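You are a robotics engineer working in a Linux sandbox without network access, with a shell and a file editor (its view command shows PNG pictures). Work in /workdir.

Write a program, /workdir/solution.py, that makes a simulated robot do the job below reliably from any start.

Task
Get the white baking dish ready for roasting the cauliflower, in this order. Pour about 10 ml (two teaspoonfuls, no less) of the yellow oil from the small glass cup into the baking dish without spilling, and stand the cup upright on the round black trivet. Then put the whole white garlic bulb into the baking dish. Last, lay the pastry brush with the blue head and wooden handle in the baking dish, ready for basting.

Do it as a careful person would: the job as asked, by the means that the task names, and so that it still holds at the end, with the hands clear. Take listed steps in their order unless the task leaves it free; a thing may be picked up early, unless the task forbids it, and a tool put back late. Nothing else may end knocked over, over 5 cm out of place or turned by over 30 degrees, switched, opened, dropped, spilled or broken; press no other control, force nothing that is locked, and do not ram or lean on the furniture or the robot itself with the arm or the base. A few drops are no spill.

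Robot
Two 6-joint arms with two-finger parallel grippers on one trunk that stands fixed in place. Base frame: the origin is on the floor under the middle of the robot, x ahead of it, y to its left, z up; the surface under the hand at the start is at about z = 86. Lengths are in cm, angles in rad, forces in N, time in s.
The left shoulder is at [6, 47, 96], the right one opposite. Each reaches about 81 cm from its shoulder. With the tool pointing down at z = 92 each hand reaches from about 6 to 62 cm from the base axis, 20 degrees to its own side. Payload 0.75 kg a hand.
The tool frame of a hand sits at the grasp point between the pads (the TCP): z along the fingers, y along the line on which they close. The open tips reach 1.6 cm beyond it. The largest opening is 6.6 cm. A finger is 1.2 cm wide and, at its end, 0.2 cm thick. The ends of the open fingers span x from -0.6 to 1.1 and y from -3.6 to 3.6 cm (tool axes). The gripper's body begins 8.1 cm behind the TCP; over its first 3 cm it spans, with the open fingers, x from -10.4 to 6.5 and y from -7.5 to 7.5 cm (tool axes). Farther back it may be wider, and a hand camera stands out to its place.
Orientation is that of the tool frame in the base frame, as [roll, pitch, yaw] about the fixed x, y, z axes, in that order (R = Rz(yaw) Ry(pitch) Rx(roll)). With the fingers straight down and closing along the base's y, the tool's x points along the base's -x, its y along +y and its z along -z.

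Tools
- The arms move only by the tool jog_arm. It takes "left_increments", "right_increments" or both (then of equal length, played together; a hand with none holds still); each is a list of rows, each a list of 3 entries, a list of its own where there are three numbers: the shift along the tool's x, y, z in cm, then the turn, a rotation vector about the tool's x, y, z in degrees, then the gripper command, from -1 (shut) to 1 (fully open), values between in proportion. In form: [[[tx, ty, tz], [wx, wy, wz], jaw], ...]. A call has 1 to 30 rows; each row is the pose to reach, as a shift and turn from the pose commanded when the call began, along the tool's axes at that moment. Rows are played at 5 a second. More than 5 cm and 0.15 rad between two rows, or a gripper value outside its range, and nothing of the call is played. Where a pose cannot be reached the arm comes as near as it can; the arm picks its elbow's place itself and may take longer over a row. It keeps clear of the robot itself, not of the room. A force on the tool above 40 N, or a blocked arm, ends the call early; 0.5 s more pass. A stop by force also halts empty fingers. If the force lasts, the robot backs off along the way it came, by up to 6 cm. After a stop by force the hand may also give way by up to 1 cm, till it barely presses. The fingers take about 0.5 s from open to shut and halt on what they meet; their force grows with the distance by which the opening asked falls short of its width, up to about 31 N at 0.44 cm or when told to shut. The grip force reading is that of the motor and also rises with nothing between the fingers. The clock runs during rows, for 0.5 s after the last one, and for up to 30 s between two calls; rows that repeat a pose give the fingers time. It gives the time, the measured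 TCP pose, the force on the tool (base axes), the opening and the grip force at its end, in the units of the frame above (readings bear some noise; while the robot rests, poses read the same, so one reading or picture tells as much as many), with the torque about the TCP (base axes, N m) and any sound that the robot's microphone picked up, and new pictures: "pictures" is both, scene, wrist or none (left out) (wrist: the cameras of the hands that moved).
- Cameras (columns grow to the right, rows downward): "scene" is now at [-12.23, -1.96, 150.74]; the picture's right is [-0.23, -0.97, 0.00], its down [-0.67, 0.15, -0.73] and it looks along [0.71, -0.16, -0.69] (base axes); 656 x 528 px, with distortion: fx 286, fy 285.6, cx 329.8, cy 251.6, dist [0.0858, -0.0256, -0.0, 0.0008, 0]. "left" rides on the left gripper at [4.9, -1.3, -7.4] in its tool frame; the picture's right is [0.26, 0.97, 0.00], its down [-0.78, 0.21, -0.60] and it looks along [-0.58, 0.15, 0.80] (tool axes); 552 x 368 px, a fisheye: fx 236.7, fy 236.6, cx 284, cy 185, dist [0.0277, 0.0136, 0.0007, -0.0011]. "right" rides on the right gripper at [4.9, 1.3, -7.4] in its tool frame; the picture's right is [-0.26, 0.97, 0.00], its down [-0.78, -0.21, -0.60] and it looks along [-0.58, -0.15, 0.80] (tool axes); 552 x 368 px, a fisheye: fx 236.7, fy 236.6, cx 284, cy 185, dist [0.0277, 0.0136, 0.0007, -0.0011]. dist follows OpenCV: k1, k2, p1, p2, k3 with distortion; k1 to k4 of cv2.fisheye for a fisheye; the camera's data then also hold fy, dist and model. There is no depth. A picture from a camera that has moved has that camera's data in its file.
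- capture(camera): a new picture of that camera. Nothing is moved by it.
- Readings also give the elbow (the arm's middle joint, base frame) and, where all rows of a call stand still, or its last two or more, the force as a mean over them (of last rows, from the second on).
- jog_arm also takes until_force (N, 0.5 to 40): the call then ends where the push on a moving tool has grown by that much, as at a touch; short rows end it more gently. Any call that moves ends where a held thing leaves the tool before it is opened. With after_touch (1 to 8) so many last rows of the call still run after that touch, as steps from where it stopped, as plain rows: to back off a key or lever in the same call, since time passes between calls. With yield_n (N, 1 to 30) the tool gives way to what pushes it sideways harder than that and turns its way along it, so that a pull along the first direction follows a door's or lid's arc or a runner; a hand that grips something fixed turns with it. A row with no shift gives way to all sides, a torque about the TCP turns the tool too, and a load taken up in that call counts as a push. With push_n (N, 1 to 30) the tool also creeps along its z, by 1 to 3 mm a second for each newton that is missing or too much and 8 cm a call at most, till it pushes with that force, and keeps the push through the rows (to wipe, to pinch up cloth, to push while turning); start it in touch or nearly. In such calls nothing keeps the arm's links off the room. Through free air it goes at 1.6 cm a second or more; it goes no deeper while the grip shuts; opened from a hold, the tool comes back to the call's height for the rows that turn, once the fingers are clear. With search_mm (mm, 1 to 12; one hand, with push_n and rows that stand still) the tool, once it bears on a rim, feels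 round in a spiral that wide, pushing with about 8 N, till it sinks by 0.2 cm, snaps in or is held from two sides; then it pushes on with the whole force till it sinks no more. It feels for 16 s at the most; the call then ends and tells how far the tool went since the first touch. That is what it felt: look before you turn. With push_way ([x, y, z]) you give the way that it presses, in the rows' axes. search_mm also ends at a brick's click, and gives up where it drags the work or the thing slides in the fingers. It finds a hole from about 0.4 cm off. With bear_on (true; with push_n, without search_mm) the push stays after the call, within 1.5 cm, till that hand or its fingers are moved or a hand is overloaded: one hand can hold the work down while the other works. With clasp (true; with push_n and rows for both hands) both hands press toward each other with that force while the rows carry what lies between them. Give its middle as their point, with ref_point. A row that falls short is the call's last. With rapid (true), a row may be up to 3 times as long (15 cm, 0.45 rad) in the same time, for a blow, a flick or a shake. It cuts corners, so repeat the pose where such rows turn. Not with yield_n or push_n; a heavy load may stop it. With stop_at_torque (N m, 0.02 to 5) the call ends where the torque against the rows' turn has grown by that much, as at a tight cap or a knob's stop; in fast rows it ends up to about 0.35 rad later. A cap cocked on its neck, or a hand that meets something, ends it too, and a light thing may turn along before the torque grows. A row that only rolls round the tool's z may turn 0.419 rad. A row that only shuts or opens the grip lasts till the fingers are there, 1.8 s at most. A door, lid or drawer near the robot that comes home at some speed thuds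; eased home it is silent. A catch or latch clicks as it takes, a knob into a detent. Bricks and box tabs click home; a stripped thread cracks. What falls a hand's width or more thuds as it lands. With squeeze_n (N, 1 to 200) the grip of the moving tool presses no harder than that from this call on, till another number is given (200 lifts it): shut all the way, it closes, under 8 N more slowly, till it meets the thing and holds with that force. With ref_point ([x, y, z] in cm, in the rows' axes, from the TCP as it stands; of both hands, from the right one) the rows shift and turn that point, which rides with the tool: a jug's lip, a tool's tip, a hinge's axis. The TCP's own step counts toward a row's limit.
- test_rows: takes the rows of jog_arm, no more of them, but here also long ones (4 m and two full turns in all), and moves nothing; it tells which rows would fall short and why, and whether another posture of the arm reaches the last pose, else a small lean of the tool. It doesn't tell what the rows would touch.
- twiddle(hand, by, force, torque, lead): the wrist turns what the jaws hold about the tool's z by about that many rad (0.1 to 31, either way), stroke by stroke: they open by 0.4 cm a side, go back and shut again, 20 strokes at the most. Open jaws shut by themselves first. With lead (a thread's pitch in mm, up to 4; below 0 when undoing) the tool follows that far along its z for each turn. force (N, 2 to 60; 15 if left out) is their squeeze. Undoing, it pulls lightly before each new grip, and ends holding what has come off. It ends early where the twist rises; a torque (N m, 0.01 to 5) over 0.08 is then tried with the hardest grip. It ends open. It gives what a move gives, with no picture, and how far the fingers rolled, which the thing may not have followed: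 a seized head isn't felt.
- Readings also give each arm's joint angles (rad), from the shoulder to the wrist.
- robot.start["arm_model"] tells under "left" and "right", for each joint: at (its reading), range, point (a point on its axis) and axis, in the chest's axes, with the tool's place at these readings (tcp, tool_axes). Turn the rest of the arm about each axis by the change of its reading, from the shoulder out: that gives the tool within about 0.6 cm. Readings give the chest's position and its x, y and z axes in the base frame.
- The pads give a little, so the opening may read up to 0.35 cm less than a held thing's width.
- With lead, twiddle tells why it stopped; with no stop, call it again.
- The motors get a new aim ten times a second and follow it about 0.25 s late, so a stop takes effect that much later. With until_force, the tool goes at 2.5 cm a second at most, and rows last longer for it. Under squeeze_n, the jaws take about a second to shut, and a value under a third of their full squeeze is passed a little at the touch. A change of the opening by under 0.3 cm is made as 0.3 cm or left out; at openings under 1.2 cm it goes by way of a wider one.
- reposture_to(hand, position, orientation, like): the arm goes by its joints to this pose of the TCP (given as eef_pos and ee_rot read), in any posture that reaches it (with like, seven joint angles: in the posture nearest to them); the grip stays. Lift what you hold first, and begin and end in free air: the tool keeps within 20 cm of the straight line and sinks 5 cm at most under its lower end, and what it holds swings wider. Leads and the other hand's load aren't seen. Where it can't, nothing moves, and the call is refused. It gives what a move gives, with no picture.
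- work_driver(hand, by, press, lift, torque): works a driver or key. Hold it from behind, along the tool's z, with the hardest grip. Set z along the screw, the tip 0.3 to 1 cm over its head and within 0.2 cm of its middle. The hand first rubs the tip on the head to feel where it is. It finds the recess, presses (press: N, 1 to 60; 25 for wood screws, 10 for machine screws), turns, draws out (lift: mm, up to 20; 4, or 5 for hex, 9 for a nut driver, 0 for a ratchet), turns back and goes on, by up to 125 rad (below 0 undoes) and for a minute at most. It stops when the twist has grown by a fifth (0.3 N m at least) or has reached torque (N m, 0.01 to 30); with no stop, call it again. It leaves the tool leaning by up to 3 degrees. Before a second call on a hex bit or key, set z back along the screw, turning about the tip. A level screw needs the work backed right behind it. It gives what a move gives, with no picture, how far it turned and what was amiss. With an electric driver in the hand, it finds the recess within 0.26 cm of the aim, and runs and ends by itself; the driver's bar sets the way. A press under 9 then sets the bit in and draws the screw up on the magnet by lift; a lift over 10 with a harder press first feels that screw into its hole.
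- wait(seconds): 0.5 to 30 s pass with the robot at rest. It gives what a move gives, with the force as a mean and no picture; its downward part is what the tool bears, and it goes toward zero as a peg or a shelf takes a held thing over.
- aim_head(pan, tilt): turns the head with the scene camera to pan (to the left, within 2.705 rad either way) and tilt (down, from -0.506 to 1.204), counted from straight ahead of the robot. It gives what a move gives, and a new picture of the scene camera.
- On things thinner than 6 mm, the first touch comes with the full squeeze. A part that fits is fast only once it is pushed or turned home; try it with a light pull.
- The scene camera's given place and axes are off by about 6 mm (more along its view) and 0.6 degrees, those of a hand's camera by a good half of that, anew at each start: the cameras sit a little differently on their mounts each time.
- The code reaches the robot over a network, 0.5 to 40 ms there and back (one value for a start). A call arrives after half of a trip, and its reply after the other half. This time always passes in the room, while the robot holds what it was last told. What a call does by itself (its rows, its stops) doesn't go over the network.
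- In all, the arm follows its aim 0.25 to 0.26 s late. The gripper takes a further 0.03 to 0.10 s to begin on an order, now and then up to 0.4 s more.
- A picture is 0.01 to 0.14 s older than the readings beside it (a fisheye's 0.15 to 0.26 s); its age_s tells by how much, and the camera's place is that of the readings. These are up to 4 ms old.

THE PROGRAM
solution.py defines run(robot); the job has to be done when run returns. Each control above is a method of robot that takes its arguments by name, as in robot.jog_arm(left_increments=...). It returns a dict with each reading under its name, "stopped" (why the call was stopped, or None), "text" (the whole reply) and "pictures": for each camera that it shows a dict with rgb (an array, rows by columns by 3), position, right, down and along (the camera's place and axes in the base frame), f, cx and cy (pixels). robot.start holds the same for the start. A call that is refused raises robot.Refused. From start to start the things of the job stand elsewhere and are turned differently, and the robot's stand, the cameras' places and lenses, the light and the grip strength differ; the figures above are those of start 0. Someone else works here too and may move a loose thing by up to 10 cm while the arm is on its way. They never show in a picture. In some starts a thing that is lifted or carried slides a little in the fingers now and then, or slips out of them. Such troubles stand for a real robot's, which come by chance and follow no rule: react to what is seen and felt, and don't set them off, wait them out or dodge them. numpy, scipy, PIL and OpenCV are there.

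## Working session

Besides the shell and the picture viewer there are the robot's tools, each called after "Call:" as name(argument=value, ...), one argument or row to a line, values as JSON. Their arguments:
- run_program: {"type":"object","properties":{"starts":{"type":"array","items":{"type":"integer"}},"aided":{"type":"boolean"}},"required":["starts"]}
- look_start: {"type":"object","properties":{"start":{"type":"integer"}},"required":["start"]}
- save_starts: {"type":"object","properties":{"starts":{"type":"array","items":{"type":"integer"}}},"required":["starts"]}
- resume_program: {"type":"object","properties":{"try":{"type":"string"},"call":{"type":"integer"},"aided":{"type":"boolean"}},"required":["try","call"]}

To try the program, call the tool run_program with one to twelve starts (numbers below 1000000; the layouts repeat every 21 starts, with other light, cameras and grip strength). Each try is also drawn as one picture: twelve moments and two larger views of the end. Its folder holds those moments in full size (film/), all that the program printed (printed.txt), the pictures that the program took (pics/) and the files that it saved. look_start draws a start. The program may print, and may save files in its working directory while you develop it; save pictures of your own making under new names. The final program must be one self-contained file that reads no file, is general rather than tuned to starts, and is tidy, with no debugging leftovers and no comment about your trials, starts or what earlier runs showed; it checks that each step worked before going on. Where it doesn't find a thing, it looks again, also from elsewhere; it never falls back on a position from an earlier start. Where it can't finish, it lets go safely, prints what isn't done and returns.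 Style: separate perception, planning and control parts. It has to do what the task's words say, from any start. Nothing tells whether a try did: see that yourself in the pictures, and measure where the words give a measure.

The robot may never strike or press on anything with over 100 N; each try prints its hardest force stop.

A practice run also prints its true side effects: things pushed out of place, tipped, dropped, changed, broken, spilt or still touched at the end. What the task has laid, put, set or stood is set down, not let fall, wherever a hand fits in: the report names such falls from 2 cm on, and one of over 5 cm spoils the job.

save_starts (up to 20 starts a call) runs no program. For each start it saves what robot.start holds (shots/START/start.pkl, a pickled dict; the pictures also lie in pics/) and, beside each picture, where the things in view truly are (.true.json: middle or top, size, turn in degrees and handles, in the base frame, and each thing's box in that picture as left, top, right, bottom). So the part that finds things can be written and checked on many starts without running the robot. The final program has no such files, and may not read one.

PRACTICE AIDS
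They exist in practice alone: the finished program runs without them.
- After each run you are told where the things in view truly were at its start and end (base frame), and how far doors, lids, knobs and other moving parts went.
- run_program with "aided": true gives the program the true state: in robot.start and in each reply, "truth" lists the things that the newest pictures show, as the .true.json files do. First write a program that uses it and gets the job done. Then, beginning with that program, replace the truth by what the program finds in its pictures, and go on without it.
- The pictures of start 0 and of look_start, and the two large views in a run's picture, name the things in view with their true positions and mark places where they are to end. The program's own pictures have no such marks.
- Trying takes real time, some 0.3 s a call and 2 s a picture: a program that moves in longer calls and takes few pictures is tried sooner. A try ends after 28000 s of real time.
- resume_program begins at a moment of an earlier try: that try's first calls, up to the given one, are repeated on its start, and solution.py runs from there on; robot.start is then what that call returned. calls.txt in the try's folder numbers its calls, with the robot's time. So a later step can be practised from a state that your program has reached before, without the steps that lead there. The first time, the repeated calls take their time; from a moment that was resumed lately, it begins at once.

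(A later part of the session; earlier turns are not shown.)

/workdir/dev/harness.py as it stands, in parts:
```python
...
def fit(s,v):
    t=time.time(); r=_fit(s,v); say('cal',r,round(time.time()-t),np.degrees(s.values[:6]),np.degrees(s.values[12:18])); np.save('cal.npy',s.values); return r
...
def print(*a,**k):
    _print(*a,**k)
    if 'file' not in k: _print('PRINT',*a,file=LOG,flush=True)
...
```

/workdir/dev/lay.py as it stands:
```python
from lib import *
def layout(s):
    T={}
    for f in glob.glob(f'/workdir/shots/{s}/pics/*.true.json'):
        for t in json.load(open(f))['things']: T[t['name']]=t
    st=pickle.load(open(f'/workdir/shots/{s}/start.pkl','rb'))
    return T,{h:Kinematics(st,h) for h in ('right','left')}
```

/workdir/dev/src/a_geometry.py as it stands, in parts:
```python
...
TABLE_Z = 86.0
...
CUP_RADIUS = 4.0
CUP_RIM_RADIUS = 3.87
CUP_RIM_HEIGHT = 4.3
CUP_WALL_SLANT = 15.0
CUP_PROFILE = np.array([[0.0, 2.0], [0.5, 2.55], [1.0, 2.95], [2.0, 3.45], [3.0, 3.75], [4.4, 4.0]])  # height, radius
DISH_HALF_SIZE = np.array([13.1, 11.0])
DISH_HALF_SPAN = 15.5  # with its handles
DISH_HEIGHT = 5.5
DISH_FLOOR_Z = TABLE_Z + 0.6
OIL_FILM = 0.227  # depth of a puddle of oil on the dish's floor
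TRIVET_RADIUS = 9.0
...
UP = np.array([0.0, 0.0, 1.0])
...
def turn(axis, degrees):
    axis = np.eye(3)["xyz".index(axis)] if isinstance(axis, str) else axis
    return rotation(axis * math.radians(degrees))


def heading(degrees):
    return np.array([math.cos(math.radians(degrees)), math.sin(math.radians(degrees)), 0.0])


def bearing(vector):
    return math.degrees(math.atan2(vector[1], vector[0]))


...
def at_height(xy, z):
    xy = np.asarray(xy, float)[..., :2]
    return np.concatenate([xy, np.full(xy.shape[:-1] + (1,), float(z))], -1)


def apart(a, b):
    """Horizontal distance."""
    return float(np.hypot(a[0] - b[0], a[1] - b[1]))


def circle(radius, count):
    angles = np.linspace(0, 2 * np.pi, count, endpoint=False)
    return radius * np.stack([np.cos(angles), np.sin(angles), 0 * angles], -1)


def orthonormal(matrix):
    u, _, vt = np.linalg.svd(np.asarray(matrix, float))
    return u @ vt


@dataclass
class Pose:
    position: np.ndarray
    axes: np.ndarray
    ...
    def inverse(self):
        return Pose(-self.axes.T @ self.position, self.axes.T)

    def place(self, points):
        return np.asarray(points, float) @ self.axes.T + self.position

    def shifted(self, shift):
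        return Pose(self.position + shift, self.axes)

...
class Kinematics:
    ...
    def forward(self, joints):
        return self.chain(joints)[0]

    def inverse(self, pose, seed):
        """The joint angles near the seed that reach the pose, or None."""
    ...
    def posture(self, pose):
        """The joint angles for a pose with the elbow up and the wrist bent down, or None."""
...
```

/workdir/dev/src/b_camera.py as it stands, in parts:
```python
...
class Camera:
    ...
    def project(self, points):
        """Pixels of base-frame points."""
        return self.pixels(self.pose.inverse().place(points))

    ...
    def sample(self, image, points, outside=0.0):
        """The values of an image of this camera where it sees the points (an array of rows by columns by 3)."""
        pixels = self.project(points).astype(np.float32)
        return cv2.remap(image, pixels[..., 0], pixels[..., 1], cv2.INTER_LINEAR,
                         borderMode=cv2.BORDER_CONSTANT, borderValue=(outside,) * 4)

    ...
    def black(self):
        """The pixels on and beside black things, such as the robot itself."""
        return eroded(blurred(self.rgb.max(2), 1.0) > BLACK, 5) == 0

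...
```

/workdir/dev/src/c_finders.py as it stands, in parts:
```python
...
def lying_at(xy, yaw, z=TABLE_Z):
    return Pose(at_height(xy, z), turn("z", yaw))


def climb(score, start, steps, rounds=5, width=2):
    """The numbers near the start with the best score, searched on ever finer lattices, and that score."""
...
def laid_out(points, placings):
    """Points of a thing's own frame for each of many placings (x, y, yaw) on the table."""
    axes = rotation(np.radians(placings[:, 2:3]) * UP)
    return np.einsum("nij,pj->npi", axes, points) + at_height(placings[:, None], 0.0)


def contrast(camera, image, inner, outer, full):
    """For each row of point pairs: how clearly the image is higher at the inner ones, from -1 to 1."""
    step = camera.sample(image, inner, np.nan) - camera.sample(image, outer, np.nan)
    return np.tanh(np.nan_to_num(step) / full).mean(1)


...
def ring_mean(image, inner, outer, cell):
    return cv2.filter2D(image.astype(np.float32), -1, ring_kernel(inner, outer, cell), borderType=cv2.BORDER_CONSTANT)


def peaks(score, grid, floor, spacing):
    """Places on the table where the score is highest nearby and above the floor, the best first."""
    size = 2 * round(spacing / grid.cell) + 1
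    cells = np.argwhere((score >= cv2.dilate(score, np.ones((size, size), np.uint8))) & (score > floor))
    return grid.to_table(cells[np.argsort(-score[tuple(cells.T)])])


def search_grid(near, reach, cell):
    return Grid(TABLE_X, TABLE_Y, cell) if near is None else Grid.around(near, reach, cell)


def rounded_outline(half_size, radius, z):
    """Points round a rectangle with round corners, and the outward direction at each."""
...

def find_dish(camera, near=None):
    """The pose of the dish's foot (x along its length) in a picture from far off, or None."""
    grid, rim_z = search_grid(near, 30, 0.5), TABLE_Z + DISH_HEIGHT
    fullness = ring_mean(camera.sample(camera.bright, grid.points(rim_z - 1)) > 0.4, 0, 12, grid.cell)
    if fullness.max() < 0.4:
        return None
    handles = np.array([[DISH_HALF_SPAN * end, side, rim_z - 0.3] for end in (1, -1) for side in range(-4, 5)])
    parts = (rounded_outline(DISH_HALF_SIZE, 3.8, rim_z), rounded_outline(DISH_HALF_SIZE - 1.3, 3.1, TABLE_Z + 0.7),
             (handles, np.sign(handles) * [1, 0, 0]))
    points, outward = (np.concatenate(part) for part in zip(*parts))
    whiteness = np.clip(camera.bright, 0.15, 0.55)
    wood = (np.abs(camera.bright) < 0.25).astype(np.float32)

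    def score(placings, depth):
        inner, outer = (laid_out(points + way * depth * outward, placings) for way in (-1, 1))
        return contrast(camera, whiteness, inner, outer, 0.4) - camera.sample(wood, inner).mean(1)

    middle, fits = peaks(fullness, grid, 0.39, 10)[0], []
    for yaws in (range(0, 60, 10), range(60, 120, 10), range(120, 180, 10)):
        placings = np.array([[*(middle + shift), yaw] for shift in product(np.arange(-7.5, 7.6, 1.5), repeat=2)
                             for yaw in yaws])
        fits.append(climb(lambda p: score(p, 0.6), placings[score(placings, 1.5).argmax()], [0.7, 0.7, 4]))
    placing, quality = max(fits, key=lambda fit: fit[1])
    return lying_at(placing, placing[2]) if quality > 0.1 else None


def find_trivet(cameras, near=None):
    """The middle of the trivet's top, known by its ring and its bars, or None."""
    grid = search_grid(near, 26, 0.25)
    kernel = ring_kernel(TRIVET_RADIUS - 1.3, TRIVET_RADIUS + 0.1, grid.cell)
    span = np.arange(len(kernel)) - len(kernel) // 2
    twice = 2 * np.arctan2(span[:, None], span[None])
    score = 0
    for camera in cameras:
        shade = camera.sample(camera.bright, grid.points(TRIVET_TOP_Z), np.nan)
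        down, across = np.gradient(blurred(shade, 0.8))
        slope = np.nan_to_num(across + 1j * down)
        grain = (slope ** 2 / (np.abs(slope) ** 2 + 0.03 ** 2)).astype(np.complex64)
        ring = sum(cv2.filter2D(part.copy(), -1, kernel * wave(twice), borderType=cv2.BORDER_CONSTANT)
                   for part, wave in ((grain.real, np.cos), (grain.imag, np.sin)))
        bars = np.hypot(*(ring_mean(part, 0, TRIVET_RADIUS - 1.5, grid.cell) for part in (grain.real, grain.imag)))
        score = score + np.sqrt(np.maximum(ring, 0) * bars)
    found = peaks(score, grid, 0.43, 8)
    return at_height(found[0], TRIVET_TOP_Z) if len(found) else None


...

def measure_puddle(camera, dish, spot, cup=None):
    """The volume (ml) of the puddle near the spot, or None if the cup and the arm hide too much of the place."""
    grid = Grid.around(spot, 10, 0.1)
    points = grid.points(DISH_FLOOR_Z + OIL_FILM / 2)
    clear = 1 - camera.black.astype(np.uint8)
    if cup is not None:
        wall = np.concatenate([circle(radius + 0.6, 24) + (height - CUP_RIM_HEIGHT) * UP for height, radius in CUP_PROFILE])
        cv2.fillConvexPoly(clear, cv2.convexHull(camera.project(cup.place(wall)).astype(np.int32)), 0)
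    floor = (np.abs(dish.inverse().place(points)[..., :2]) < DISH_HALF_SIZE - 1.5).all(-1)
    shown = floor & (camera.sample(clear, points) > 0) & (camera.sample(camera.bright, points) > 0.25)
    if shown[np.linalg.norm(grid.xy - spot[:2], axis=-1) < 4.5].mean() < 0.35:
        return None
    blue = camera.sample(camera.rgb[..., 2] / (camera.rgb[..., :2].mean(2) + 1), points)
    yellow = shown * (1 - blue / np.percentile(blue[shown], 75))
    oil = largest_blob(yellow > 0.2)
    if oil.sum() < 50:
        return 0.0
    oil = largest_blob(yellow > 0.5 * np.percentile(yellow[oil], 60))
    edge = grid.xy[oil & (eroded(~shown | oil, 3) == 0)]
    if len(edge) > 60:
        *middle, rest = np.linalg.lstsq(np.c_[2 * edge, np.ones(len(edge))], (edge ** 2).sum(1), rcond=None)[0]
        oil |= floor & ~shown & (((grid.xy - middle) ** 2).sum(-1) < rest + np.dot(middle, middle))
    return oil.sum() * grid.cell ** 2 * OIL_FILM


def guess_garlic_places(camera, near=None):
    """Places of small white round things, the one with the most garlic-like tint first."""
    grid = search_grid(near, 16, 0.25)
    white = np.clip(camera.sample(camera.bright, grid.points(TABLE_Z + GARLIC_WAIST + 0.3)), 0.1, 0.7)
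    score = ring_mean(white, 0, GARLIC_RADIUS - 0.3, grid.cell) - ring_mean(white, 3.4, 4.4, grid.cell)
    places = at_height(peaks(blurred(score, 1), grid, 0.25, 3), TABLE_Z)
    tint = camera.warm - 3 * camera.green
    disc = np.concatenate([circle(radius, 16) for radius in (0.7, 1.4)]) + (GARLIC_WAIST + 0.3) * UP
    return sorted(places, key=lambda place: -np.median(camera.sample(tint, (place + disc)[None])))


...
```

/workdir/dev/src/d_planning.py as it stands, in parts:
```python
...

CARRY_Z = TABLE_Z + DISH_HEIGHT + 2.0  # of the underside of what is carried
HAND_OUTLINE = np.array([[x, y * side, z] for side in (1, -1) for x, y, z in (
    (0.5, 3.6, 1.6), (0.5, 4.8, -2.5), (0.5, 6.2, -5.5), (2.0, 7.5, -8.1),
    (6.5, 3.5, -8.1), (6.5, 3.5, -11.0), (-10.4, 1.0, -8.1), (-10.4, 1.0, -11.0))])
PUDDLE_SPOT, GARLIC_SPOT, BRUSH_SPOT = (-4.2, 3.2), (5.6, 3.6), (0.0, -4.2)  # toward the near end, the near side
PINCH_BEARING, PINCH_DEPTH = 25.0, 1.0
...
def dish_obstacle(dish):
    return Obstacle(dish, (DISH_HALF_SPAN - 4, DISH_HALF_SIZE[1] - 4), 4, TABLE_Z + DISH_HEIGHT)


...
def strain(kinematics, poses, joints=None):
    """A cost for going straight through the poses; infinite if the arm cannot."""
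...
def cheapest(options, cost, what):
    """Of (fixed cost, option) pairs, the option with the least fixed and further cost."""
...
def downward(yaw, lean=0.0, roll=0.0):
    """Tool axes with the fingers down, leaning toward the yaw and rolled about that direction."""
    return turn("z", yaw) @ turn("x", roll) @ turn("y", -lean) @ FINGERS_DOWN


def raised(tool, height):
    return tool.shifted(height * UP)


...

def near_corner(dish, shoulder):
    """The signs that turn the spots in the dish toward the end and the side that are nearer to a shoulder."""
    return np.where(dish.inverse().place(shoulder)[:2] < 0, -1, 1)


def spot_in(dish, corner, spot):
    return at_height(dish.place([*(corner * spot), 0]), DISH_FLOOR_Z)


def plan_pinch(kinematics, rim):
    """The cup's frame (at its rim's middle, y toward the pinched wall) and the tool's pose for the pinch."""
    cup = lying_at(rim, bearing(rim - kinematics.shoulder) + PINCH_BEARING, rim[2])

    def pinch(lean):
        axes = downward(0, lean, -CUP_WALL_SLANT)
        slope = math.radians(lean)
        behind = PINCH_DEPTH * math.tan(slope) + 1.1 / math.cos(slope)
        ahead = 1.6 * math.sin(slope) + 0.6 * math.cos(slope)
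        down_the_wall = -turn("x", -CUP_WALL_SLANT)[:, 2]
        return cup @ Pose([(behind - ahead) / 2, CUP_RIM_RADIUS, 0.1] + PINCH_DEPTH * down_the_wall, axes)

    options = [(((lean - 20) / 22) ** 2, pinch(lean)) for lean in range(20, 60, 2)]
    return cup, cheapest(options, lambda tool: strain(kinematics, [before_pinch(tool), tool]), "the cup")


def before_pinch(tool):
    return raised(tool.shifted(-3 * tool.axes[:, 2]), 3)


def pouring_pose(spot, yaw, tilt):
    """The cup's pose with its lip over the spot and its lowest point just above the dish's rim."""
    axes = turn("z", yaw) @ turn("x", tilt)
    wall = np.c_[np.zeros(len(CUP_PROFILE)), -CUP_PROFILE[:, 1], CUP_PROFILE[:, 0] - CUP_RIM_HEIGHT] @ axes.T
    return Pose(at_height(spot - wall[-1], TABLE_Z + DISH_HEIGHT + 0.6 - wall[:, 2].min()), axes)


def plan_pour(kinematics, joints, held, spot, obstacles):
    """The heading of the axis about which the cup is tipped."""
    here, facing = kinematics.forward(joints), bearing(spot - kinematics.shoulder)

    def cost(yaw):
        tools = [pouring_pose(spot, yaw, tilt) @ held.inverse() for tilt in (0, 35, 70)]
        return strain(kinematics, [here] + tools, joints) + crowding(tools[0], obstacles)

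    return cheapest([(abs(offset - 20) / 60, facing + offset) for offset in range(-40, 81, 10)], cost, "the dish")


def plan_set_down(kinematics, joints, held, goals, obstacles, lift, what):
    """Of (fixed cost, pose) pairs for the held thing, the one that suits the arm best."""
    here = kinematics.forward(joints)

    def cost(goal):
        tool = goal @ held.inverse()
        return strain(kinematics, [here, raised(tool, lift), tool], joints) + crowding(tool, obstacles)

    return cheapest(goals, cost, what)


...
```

View /workdir/dev/v.png

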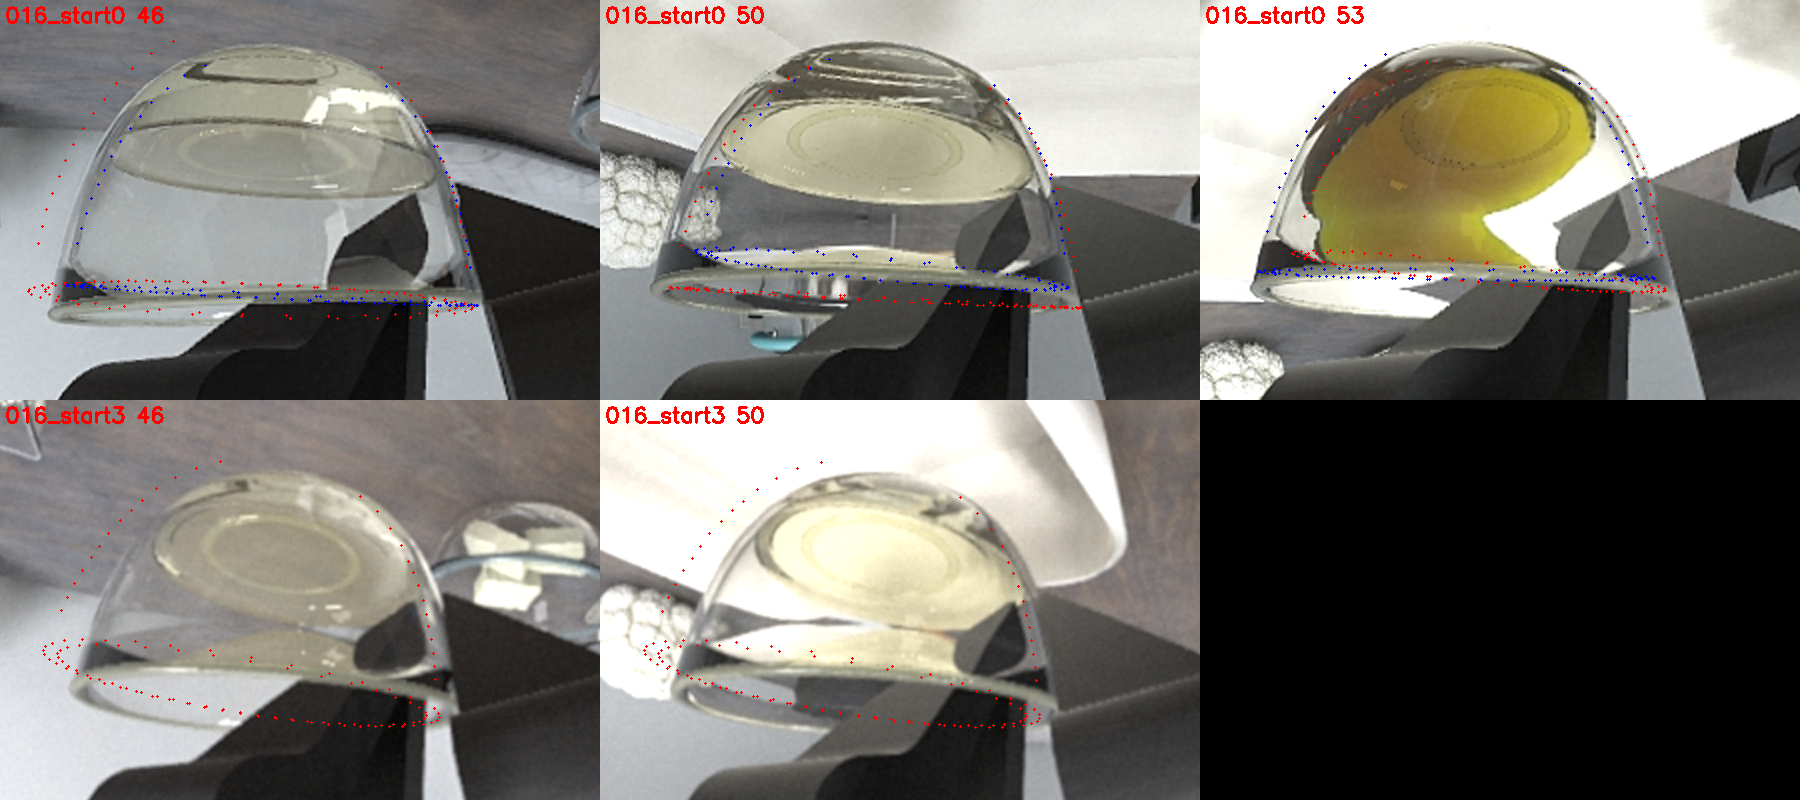

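```bash
cd /workdir/dev; python - <<'EOF'
import re
def sub(f,a,b,new):
    s=open(f).read(); i=s.index(a); j=s.index(b,i) if b else len(s); open(f,'w').write(s[:i]+new+s[j:])
def rep(f,a,b):
    s=open(f).read(); assert a in s,a; open(f,'w').write(s.replace(a,b))
A,C,D='src/a_geometry.py','src/c_finders.py','src/d_planning.py'
rep(A,'CUP_WALL_SLANT = 15.0','CUP_WALL_SLANT = 10.0')
rep(A,'OIL_FILM = 0.227','OIL_FILM = 0.175')
rep(A,'DISH_HEIGHT = 5.5\n','DISH_CORNER_RADIUS = 3.8\nDISH_HEIGHT = 5.5\nDISH_RIM_Z = TABLE_Z + DISH_HEIGHT\n')
rep(A,'''def orthonormal(''','''def cup_surface(margin=0.0):
    """Points on the cup's outside, in its frame: the origin is in the middle of the rim, and z points up."""
    return np.concatenate([circle(radius + margin, 24) + (height - CUP_RIM_HEIGHT) * UP for height, radius in CUP_PROFILE])


def orthonormal(''')
sub(C,'def find_dish(','def find_trivet(','''def dish_score(camera):
    """A function that tells how well placings of the dish fit the picture, judged that deep beside its outline."""
    handles = np.array([[DISH_HALF_SPAN * end, side, DISH_RIM_Z - 0.3] for end in (1, -1) for side in range(-4, 5)])
    parts = (rounded_outline(DISH_HALF_SIZE, DISH_CORNER_RADIUS, DISH_RIM_Z),
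             rounded_outline(DISH_HALF_SIZE - 1.3, DISH_CORNER_RADIUS - 0.7, TABLE_Z + 0.7),
             (handles, np.sign(handles) * [1, 0, 0]))
    points, outward = (np.concatenate(part) for part in zip(*parts))
    whiteness = np.clip(camera.bright, 0.15, 0.55)
    wood = (np.abs(camera.bright) < 0.25).astype(np.float32)

    def score(placings, depth=0.6):
        inner, outer = (laid_out(points + way * depth * outward, placings) for way in (-1, 1))
        return contrast(camera, whiteness, inner, outer, 0.4) - camera.sample(wood, inner).mean(1)

    return score


def best_dish_placing(score, middle, reach):
    fits, shifts = [], list(product(np.arange(-reach, reach + 0.1, 1.5), repeat=2))
    for yaws in (range(0, 60, 10), range(60, 120, 10), range(120, 180, 10)):
        placings = np.array([[*(middle[:2] + shift), yaw] for shift in shifts for yaw in yaws])
        fits.append(climb(score, placings[score(placings, 1.5).argmax()], [0.7, 0.7, 4]))
    return max(fits, key=lambda fit: fit[1])


def find_dish(camera):
    """The pose of the dish's foot (x along its length) in a picture from far off, or None."""
    grid = search_grid(None, 0, 0.5)
    fullness = ring_mean(camera.sample(camera.bright, grid.points(DISH_RIM_Z - 1)) > 0.4, 0, 12, grid.cell)
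    if fullness.max() < 0.4:
        return None
    placing, quality = best_dish_placing(dish_score(camera), peaks(fullness, grid, 0.39, 10)[0], 7.5)
    return lying_at(placing, placing[2]) if quality > 0.1 else None


def dish_has_moved(camera, dish):
    """Whether what shows of the dish beside the arm fits another place clearly better than the known one."""
    score = dish_score(camera)
    here = climb(score, [*dish.position[:2], bearing(dish.axes[:, 0])], [0.25, 0.25, 1.2], rounds=3)[1]
    return best_dish_placing(score, dish.position, 10.5)[1] > here + 0.06


''')
sub(C,'def measure_puddle(','def guess_garlic_places(','''def measure_puddle(camera, spot, cup):
    """The volume (ml) of the round puddle near the spot; None if the cup and the hands hide too much of the place."""
    hidden = camera.black.astype(np.uint8)
    cv2.fillConvexPoly(hidden, cv2.convexHull(camera.project(cup.place(cup_surface(0.5))).astype(np.int32)), 1)
    yellow = np.where(hidden, np.nan, 1 - camera.rgb[..., 2] / (camera.rgb[..., :2].mean(2) + 1)).astype(np.float32)
    ring, surface = circle(1.0, 72), DISH_FLOOR_Z + OIL_FILM / 2
    around = camera.sample(yellow, (at_height(spot, surface) + 5 * ring)[None], np.nan)
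    if np.isfinite(around).mean() < 0.3:
        return None
    yellow = np.clip(yellow - np.clip(np.nanpercentile(around, 20), -0.1, 0.1), 0.04, 0.3)

    def score(circles):
        middles, radii = at_height(circles[:, None], surface), circles[:, 2, None, None]
        return contrast(camera, yellow, middles + ring * (radii - 0.12), middles + ring * (radii + 0.12), 0.2)

    circles = np.array([[*(spot[:2] + shift), radius] for shift in product(np.arange(-2, 2.1, 0.25), repeat=2)
                        for radius in np.arange(1.0, 7.0, 0.15)])
    (_, _, radius), quality = climb(score, circles[score(circles).argmax()], [0.12, 0.12, 0.08])
    return math.pi * radius ** 2 * OIL_FILM if quality > 0.14 else 0.0


''')
rep(D,'CARRY_Z = TABLE_Z + DISH_HEIGHT + 2.0','CARRY_Z = DISH_RIM_Z + 2.0')
rep(D,'4, TABLE_Z + DISH_HEIGHT)','4, DISH_RIM_Z)')
sub(D,'PUDDLE_SPOT, GARLIC','\n\n@dataclass','''HAND_BALLS = np.array([[0, 0, -2.5, 3.0], [-1, 0, -9, 8.0], [0, 0, -16, 6.0], [0, 0, -23, 6.0]])  # middle, radius
LEFT_EYE = np.array([4.9, -1.3, -7.4])
PUDDLE_SPOT, GARLIC_SPOT, BRUSH_SPOT = (-4.4, 2.8), (5.8, 3.4), (0.0, -4.8)  # in the dish's frame, or mirrored
PINCH_BEARING, PINCH_DEPTH = 25.0, 0.6
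POURING_TILTS = (30, 50, 70)
''')
sub(D,'def near_corner(','def plan_set_down(','''def spot_in(dish, corner, spot):
    """A spot on the dish's floor, mirrored by the corner's signs."""
    return at_height(dish.place([*np.multiply(corner, spot), 0]), DISH_FLOOR_Z)


def pinch_pose(cup, lean, short):
    """The tool astride the cup's wall on its y side; the fingers may stay short of where the wall runs along them."""
    slope = math.radians(lean)
    behind = PINCH_DEPTH * math.tan(slope) + 1.1 / math.cos(slope)
    ahead = 1.6 * math.sin(slope) + 0.6 * math.cos(slope)
    wall = (CUP_RIM_RADIUS + math.sqrt(CUP_RIM_RADIUS ** 2 - (short + (behind + ahead) / 2) ** 2)) / 2
    down_the_wall = -turn("x", -CUP_WALL_SLANT)[:, 2]
    return cup @ Pose([(behind - ahead) / 2 - short, wall, 0.1] + PINCH_DEPTH * down_the_wall,
                      downward(0, lean, -CUP_WALL_SLANT))


def plan_pinch(kinematics, rim):
    """The tool's pose for pinching the cup's wall, and the cup's pose (y toward that wall) once it is pinched."""
    options = []
    for lean, (offset, short) in product(range(20, 58, 2), ((PINCH_BEARING, 0.0), (20, 0.6), (16, 1.2))):
        cup = lying_at(rim, bearing(rim - kinematics.shoulder) + offset, rim[2])
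        tool = pinch_pose(cup, lean, short)
        drawn_in = cup.shifted(tool.position - pinch_pose(cup, lean, 0.0).position)
        options.append((((lean - 20) / 20) ** 2 + 0.6 * short ** 2, (tool, drawn_in)))
    return cheapest(options, lambda option: strain(kinematics, [before_pinch(option[0]), option[0]]), "the cup")


def before_pinch(tool):
    return raised(tool.shifted(-3 * tool.axes[:, 2]), 3)


def inside_dish(dish, points):
    """How far points lie inside the dish's outline, counted up to the radius of its corners."""
    flat = np.abs(dish.inverse().place(points)[..., :2]) - DISH_HALF_SIZE + DISH_CORNER_RADIUS
    return DISH_CORNER_RADIUS - np.linalg.norm(np.maximum(flat, 0), axis=-1)


@dataclass
class Pour:
    """A way to tip the cup with its lip low over one spot in the dish; from higher up the oil does not all stay there."""
    dish: Pose
    corner: tuple
    yaw: float  # where the fingers point
    twist: float  # how far the lip lies ahead of the wall that is opposite the pinch

    @property
    def spot(self):
        return spot_in(self.dish, self.corner, PUDDLE_SPOT)

    def tool(self, held, tilt, least_z=DISH_FLOOR_Z + 1.1):
        """The lowest pose at this tilt that keeps the cup and the hand above least_z and off the dish's walls."""
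        tipped = turn("z", self.yaw + self.twist) @ turn("x", tilt)
        cup = Pose(self.spot + CUP_RADIUS * tipped[:, 1], tipped @ turn("z", -self.twist))
        tool = cup @ held.inverse()
        points = np.r_[cup.place(cup_surface()), tool.place(HAND_OUTLINE)]
        floors = np.interp(inside_dish(self.dish, points), [2.0, 3.7], [DISH_RIM_Z + 0.8, DISH_FLOOR_Z])
        return raised(tool, (np.maximum(floors, least_z) - points[:, 2]).max())

    def lip_height(self, held, tilt):
        return (self.tool(held, tilt) @ held).position[2] - CUP_RADIUS * math.sin(math.radians(tilt)) - DISH_FLOOR_Z

    def hidden_share(self, held, eye):
        """How much of the full puddle's edge the cup, the hand and the dish's wall hide from an eye."""
        tool, edge = self.tool(held, POURING_TILTS[1]), self.spot + circle(4.7, 24)
        rays = (eye - edge) / np.linalg.norm(eye - edge, axis=1, keepdims=True)
        middles = np.r_[tool.place(HAND_BALLS[:, :3]), (tool @ held).place([[0, 0, -1.5]])]
        misses = np.linalg.norm(np.cross(middles[:, None] - edge, rays), axis=-1)
        over_wall = edge + rays * (DISH_RIM_Z - DISH_FLOOR_Z) / rays[:, 2:]
        return ((misses < np.r_[HAND_BALLS[:, 3], CUP_RADIUS][:, None]).any(0) | (inside_dish(self.dish, over_wall) < 1)).mean()


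def watching_pose(spot, yaw, dip=42.0, distance=29.0):
    """The left tool's pose from which its camera sees the spot just beside the open fingers."""
    axes = downward(yaw, 72 - dip)
    eye = spot - distance * (math.cos(math.radians(dip)) * heading(yaw) - math.sin(math.radians(dip)) * UP)
    return Pose(eye - axes @ LEFT_EYE, axes)


def plan_pour(kinematics, joints, held, dish, corners):
    """A low pour that the left hand can watch, and that leaves room for the garlic and the brush within reach."""
    right, left, options = kinematics["right"], kinematics["left"], []
    for corner, offset, twist in product(corners, range(-30, 61, 15), (0, 20, 40, 60)):
        pour = Pour(dish, corner, bearing(dish.position - right.shoulder) + offset, twist)
        eye = watching_pose(pour.spot, bearing(pour.spot - left.shoulder)).place(LEFT_EYE)
        later = apart(spot_in(dish, corner, BRUSH_SPOT), left.shoulder), apart(spot_in(dish, corner, GARLIC_SPOT), right.shoulder)
        height = np.mean([pour.lip_height(held, tilt) for tilt in (42, 52, 62)])
        options.append((2 * height + 3 * pour.hidden_share(held, eye) + np.maximum(np.subtract(later, 52), 0).sum() / 8
                        + abs(offset - 15) / 90 + twist / 120, pour))

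    def cost(pour):
        tools = [pour.tool(held, 0, CARRY_Z)] + [pour.tool(held, tilt) for tilt in POURING_TILTS]
        return strain(right, [right.forward(joints)] + tools, joints)

    return cheapest(options, cost, "the dish")


def plan_watch(kinematics, pour, held):
    """The left tool's pose for watching the puddle, well away from the other hand."""
    pouring = [pour.tool(held, 0, CARRY_Z)] + [pour.tool(held, tilt) for tilt in POURING_TILTS]
    facing, options = bearing(pour.spot - kinematics.shoulder), []
    for offset, dip, distance in product(range(-45, 46, 15), (38, 46, 54), (26, 30, 34, 38)):
        watch = watching_pose(pour.spot, facing + offset, dip, distance)
        gap = min((np.linalg.norm(watch.place(HAND_BALLS[:, :3])[:, None] - tool.place(HAND_BALLS[:, :3]), axis=-1)
                   - HAND_BALLS[:, 3, None] - HAND_BALLS[:, 3]).min() for tool in pouring)
        options.append((4 * pour.hidden_share(held, watch.place(LEFT_EYE)) + max(0.0, 6 - gap) + distance / 25
                        + abs(offset) / 120, watch))
    return cheapest(options, lambda watch: strain(kinematics, [watch, watch]), "a view of the dish")


''')
EOF
cat > tp.py <<'EOF'
from lay import *
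for s in range(21):
    T,K=layout(s); k=K['right']; t0=time.time()
    rim=at_height(T['glass oil cup']['centre'],90.3); rim+=0.5*heading(bearing(rim-k.shoulder)); d=T['baking dish']; dish=lying_at(d['centre'],d['yaw'])
    tool,cup=plan_pinch(k,rim); q=k.posture(tool); held=tool.inverse()@cup
    lean=math.degrees(math.asin(np.dot(tool.axes[:,2],cup.axes[:,0])))
    up=raised(tool.shifted(-2.6*heading(bearing(rim-k.shoulder))),7.5)
    p=plan_pour(K,k.posture(up),held,dish,list(product((1,-1),repeat=2))); w=plan_watch(K['left'],p,held)
    print(s,'d %.1f lean %.0f short %.1f q3 %.2f low %.1f'%(apart(rim,k.shoulder),lean,apart(cup.position,rim),q[2],tool.place(HAND_OUTLINE)[:,2][[4,12]].min()),'| dish %d'%d['yaw'],p.corner,'yaw %d tw %d'%(p.yaw,p.twist),'lip',np.array([p.lip_height(held,t) for t in (30,42,52,62,80)]),'q',k.posture(p.tool(held,52))[2:],'hid %.2f'%p.hidden_share(held,w.place(LEFT_EYE)),'eye',w.place(LEFT_EYE)-p.spot,'%.1fs'%(time.time()-t0))
EOF
python tp.py
```

```text
0 d 74.6 lean 54 short 0.7 q3 0.80 low 88.7 | dish -171 (1, 1) yaw 86 tw 20 lip [3.82 2.95 2.3  1.71 1.81] q [ 1.4   0.92  1.26 -0.86] hid 0.29 eye [-6.64 19.38 16.01] 0.4s
1 d 72.4 lean 46 short 0.6 q3 0.87 low 90.1 | dish -90 (1, 1) yaw 82 tw 0 lip [3.82 2.96 2.3  1.72 1.08] q [ 1.45  1.15  1.13 -0.96] hid 0.33 eye [-2.18 22.23 30.74] 0.4s
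2 d 72.3 lean 44 short 0.6 q3 0.83 low 90.5 | dish -101 (1, 1) yaw 89 tw 0 lip [3.82 2.96 2.3  1.72 3.38] q [ 1.34  1.09  1.2  -0.9 ] hid 0.29 eye [ 3.17 17.35 24.27] 0.4s
3 d 71.3 lean 42 short 0.0 q3 0.84 low 90.8 | dish -86 (1, 1) yaw 85 tw 0 lip [3.82 2.96 2.3  1.72 1.08] q [ 1.11  1.04  1.24 -0.77] hid 0.29 eye [ 1.97 17.52 24.27] 0.4s
4 d 74.4 lean 54 short 0.7 q3 0.83 low 88.7 | dish -174 (1, 1) yaw 47 tw 20 lip [3.82 2.95 2.3  1.71 1.81] q [1.18 0.71 0.61 0.  ] hid 0.33 eye [ 1.54 23.59 18.47] 0.9s
5 d 71.7 lean 44 short 0.0 q3 0.84 low 90.5 | dish 113 (1, -1) yaw 84 tw 20 lip [3.82 2.95 2.3  1.71 1.43] q [ 1.24  0.78  1.44 -0.74] hid 0.21 eye [ 4.53 23.2  18.47] 0.4s
6 d 75.5 lean 56 short 0.7 q3 0.74 low 88.4 | dish 0 (-1, -1) yaw 87 tw 20 lip [3.82 2.95 2.3  1.71 1.92] q [ 1.45  0.95  1.23 -0.9 ] hid 0.29 eye [-6.52 19.42 16.01] 0.4s
7 d 67.5 lean 28 short 0.0 q3 0.84 low 93.2 | dish 1 (-1, -1) yaw 66 tw 20 lip [3.82 2.95 2.3  1.71 1.21] q [ 1.43  0.67  1.45 -0.55] hid 0.29 eye [ 0.15 23.64 18.47] 0.1s
8 d 71.3 lean 42 short 0.0 q3 0.84 low 90.8 | dish 174 (1, 1) yaw 82 tw 20 lip [3.82 2.95 2.3  1.71 1.37] q [ 1.55  0.76  1.39 -0.85] hid 0.21 eye [ 0.35 23.64 18.47] 0.3s
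9 d 75.7 lean 56 short 0.7 q3 0.71 low 88.4 | dish 173 (1, 1) yaw 78 tw 20 lip [3.82 2.95 2.3  1.71 1.92] q [ 1.84  0.98  1.19 -1.07] hid 0.25 eye [ 0.55 20.48 16.01] 0.5s
10 d 67.4 lean 28 short 0.0 q3 0.86 low 93.2 | dish -2 (-1, -1) yaw 76 tw 0 lip [3.82 2.96 2.3  1.72 3.19] q [ 1.11  0.88  1.31 -0.58] hid 0.29 eye [ 3.77 23.34 18.47] 0.2s
11 d 72.7 lean 46 short 0.6 q3 0.84 low 90.1 | dish -89 (-1, 1) yaw 59 tw 0 lip [3.82 2.96 2.3  2.62 3.99] q [ 1.17  1.11  0.71 -0.54] hid 0.38 eye [ 0.55 23.63 18.47] 1.0s
12 d 68.7 lean 32 short 0.0 q3 0.84 low 92.6 | dish 87 (-1, -1) yaw 64 tw 0 lip [3.82 2.96 2.3  1.72 1.08] q [ 1.11  0.93  1.16 -0.53] hid 0.46 eye [-3.8  22.01 30.74] 0.4s
13 d 73.6 lean 50 short 0.6 q3 0.83 low 89.4 | dish -90 (1, 1) yaw 85 tw 0 lip [3.82 2.96 2.3  1.72 1.08] q [ 1.29  1.19  1.11 -0.92] hid 0.29 eye [ 1.97 17.52 24.27] 0.5s
14 d 76.1 lean 56 short 1.4 q3 0.72 low 88.4 | dish -90 (1, 1) yaw 92 tw 0 lip [3.82 2.96 2.3  1.72 1.08] q [ 1.22  1.21  1.3  -1.06] hid 0.33 eye [-2.85 17.4  24.27] 0.6s
15 d 66.8 lean 26 short 0.0 q3 0.85 low 93.6 | dish -179 (1, 1) yaw 83 tw 0 lip [3.82 2.96 2.3  1.72 3.12] q [ 1.19  0.82  1.53 -0.79] hid 0.25 eye [ 4.66 23.18 18.47] 0.2s
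16 d 69.9 lean 36 short 0.0 q3 0.84 low 91.9 | dish -83 (1, 1) yaw 73 tw 0 lip [3.82 2.96 2.3  1.72 1.08] q [ 0.98  0.95  1.11 -0.5 ] hid 0.33 eye [ 1.66 19.92 27.51] 0.5s
17 d 68.9 lean 34 short 0.0 q3 0.88 low 92.2 | dish -107 (1, 1) yaw 72 tw 0 lip [3.82 2.96 2.3  1.72 2.62] q [ 1.13  0.96  1.14 -0.57] hid 0.33 eye [ 2.36 19.84 27.51] 0.3s
18 d 77.1 lean 56 short 1.4 q3 0.56 low 88.4 | dish 99 (1, -1) yaw 93 tw 20 lip [3.82 2.95 2.3  1.71 1.92] q [ 1.54  0.87  1.43 -1.11] hid 0.29 eye [-5.64 19.7  16.01] 0.6s
19 d 65.6 lean 24 short 0.0 q3 0.90 low 93.9 | dish 1 (-1, -1) yaw 92 tw 0 lip [3.82 2.96 2.3  1.72 3.05] q [ 1.23  0.7   1.72 -0.99] hid 0.29 eye [-0.54 23.63 18.47] 0.2s
20 d 69.1 lean 34 short 0.0 q3 0.86 low 92.2 | dish -167 (1, 1) yaw 73 tw 0 lip [3.82 2.96 2.3  1.72 3.43] q [ 1.21  0.97  1.18 -0.65] hid 0.29 eye [ 3.22 23.42 18.47] 0.3s
```

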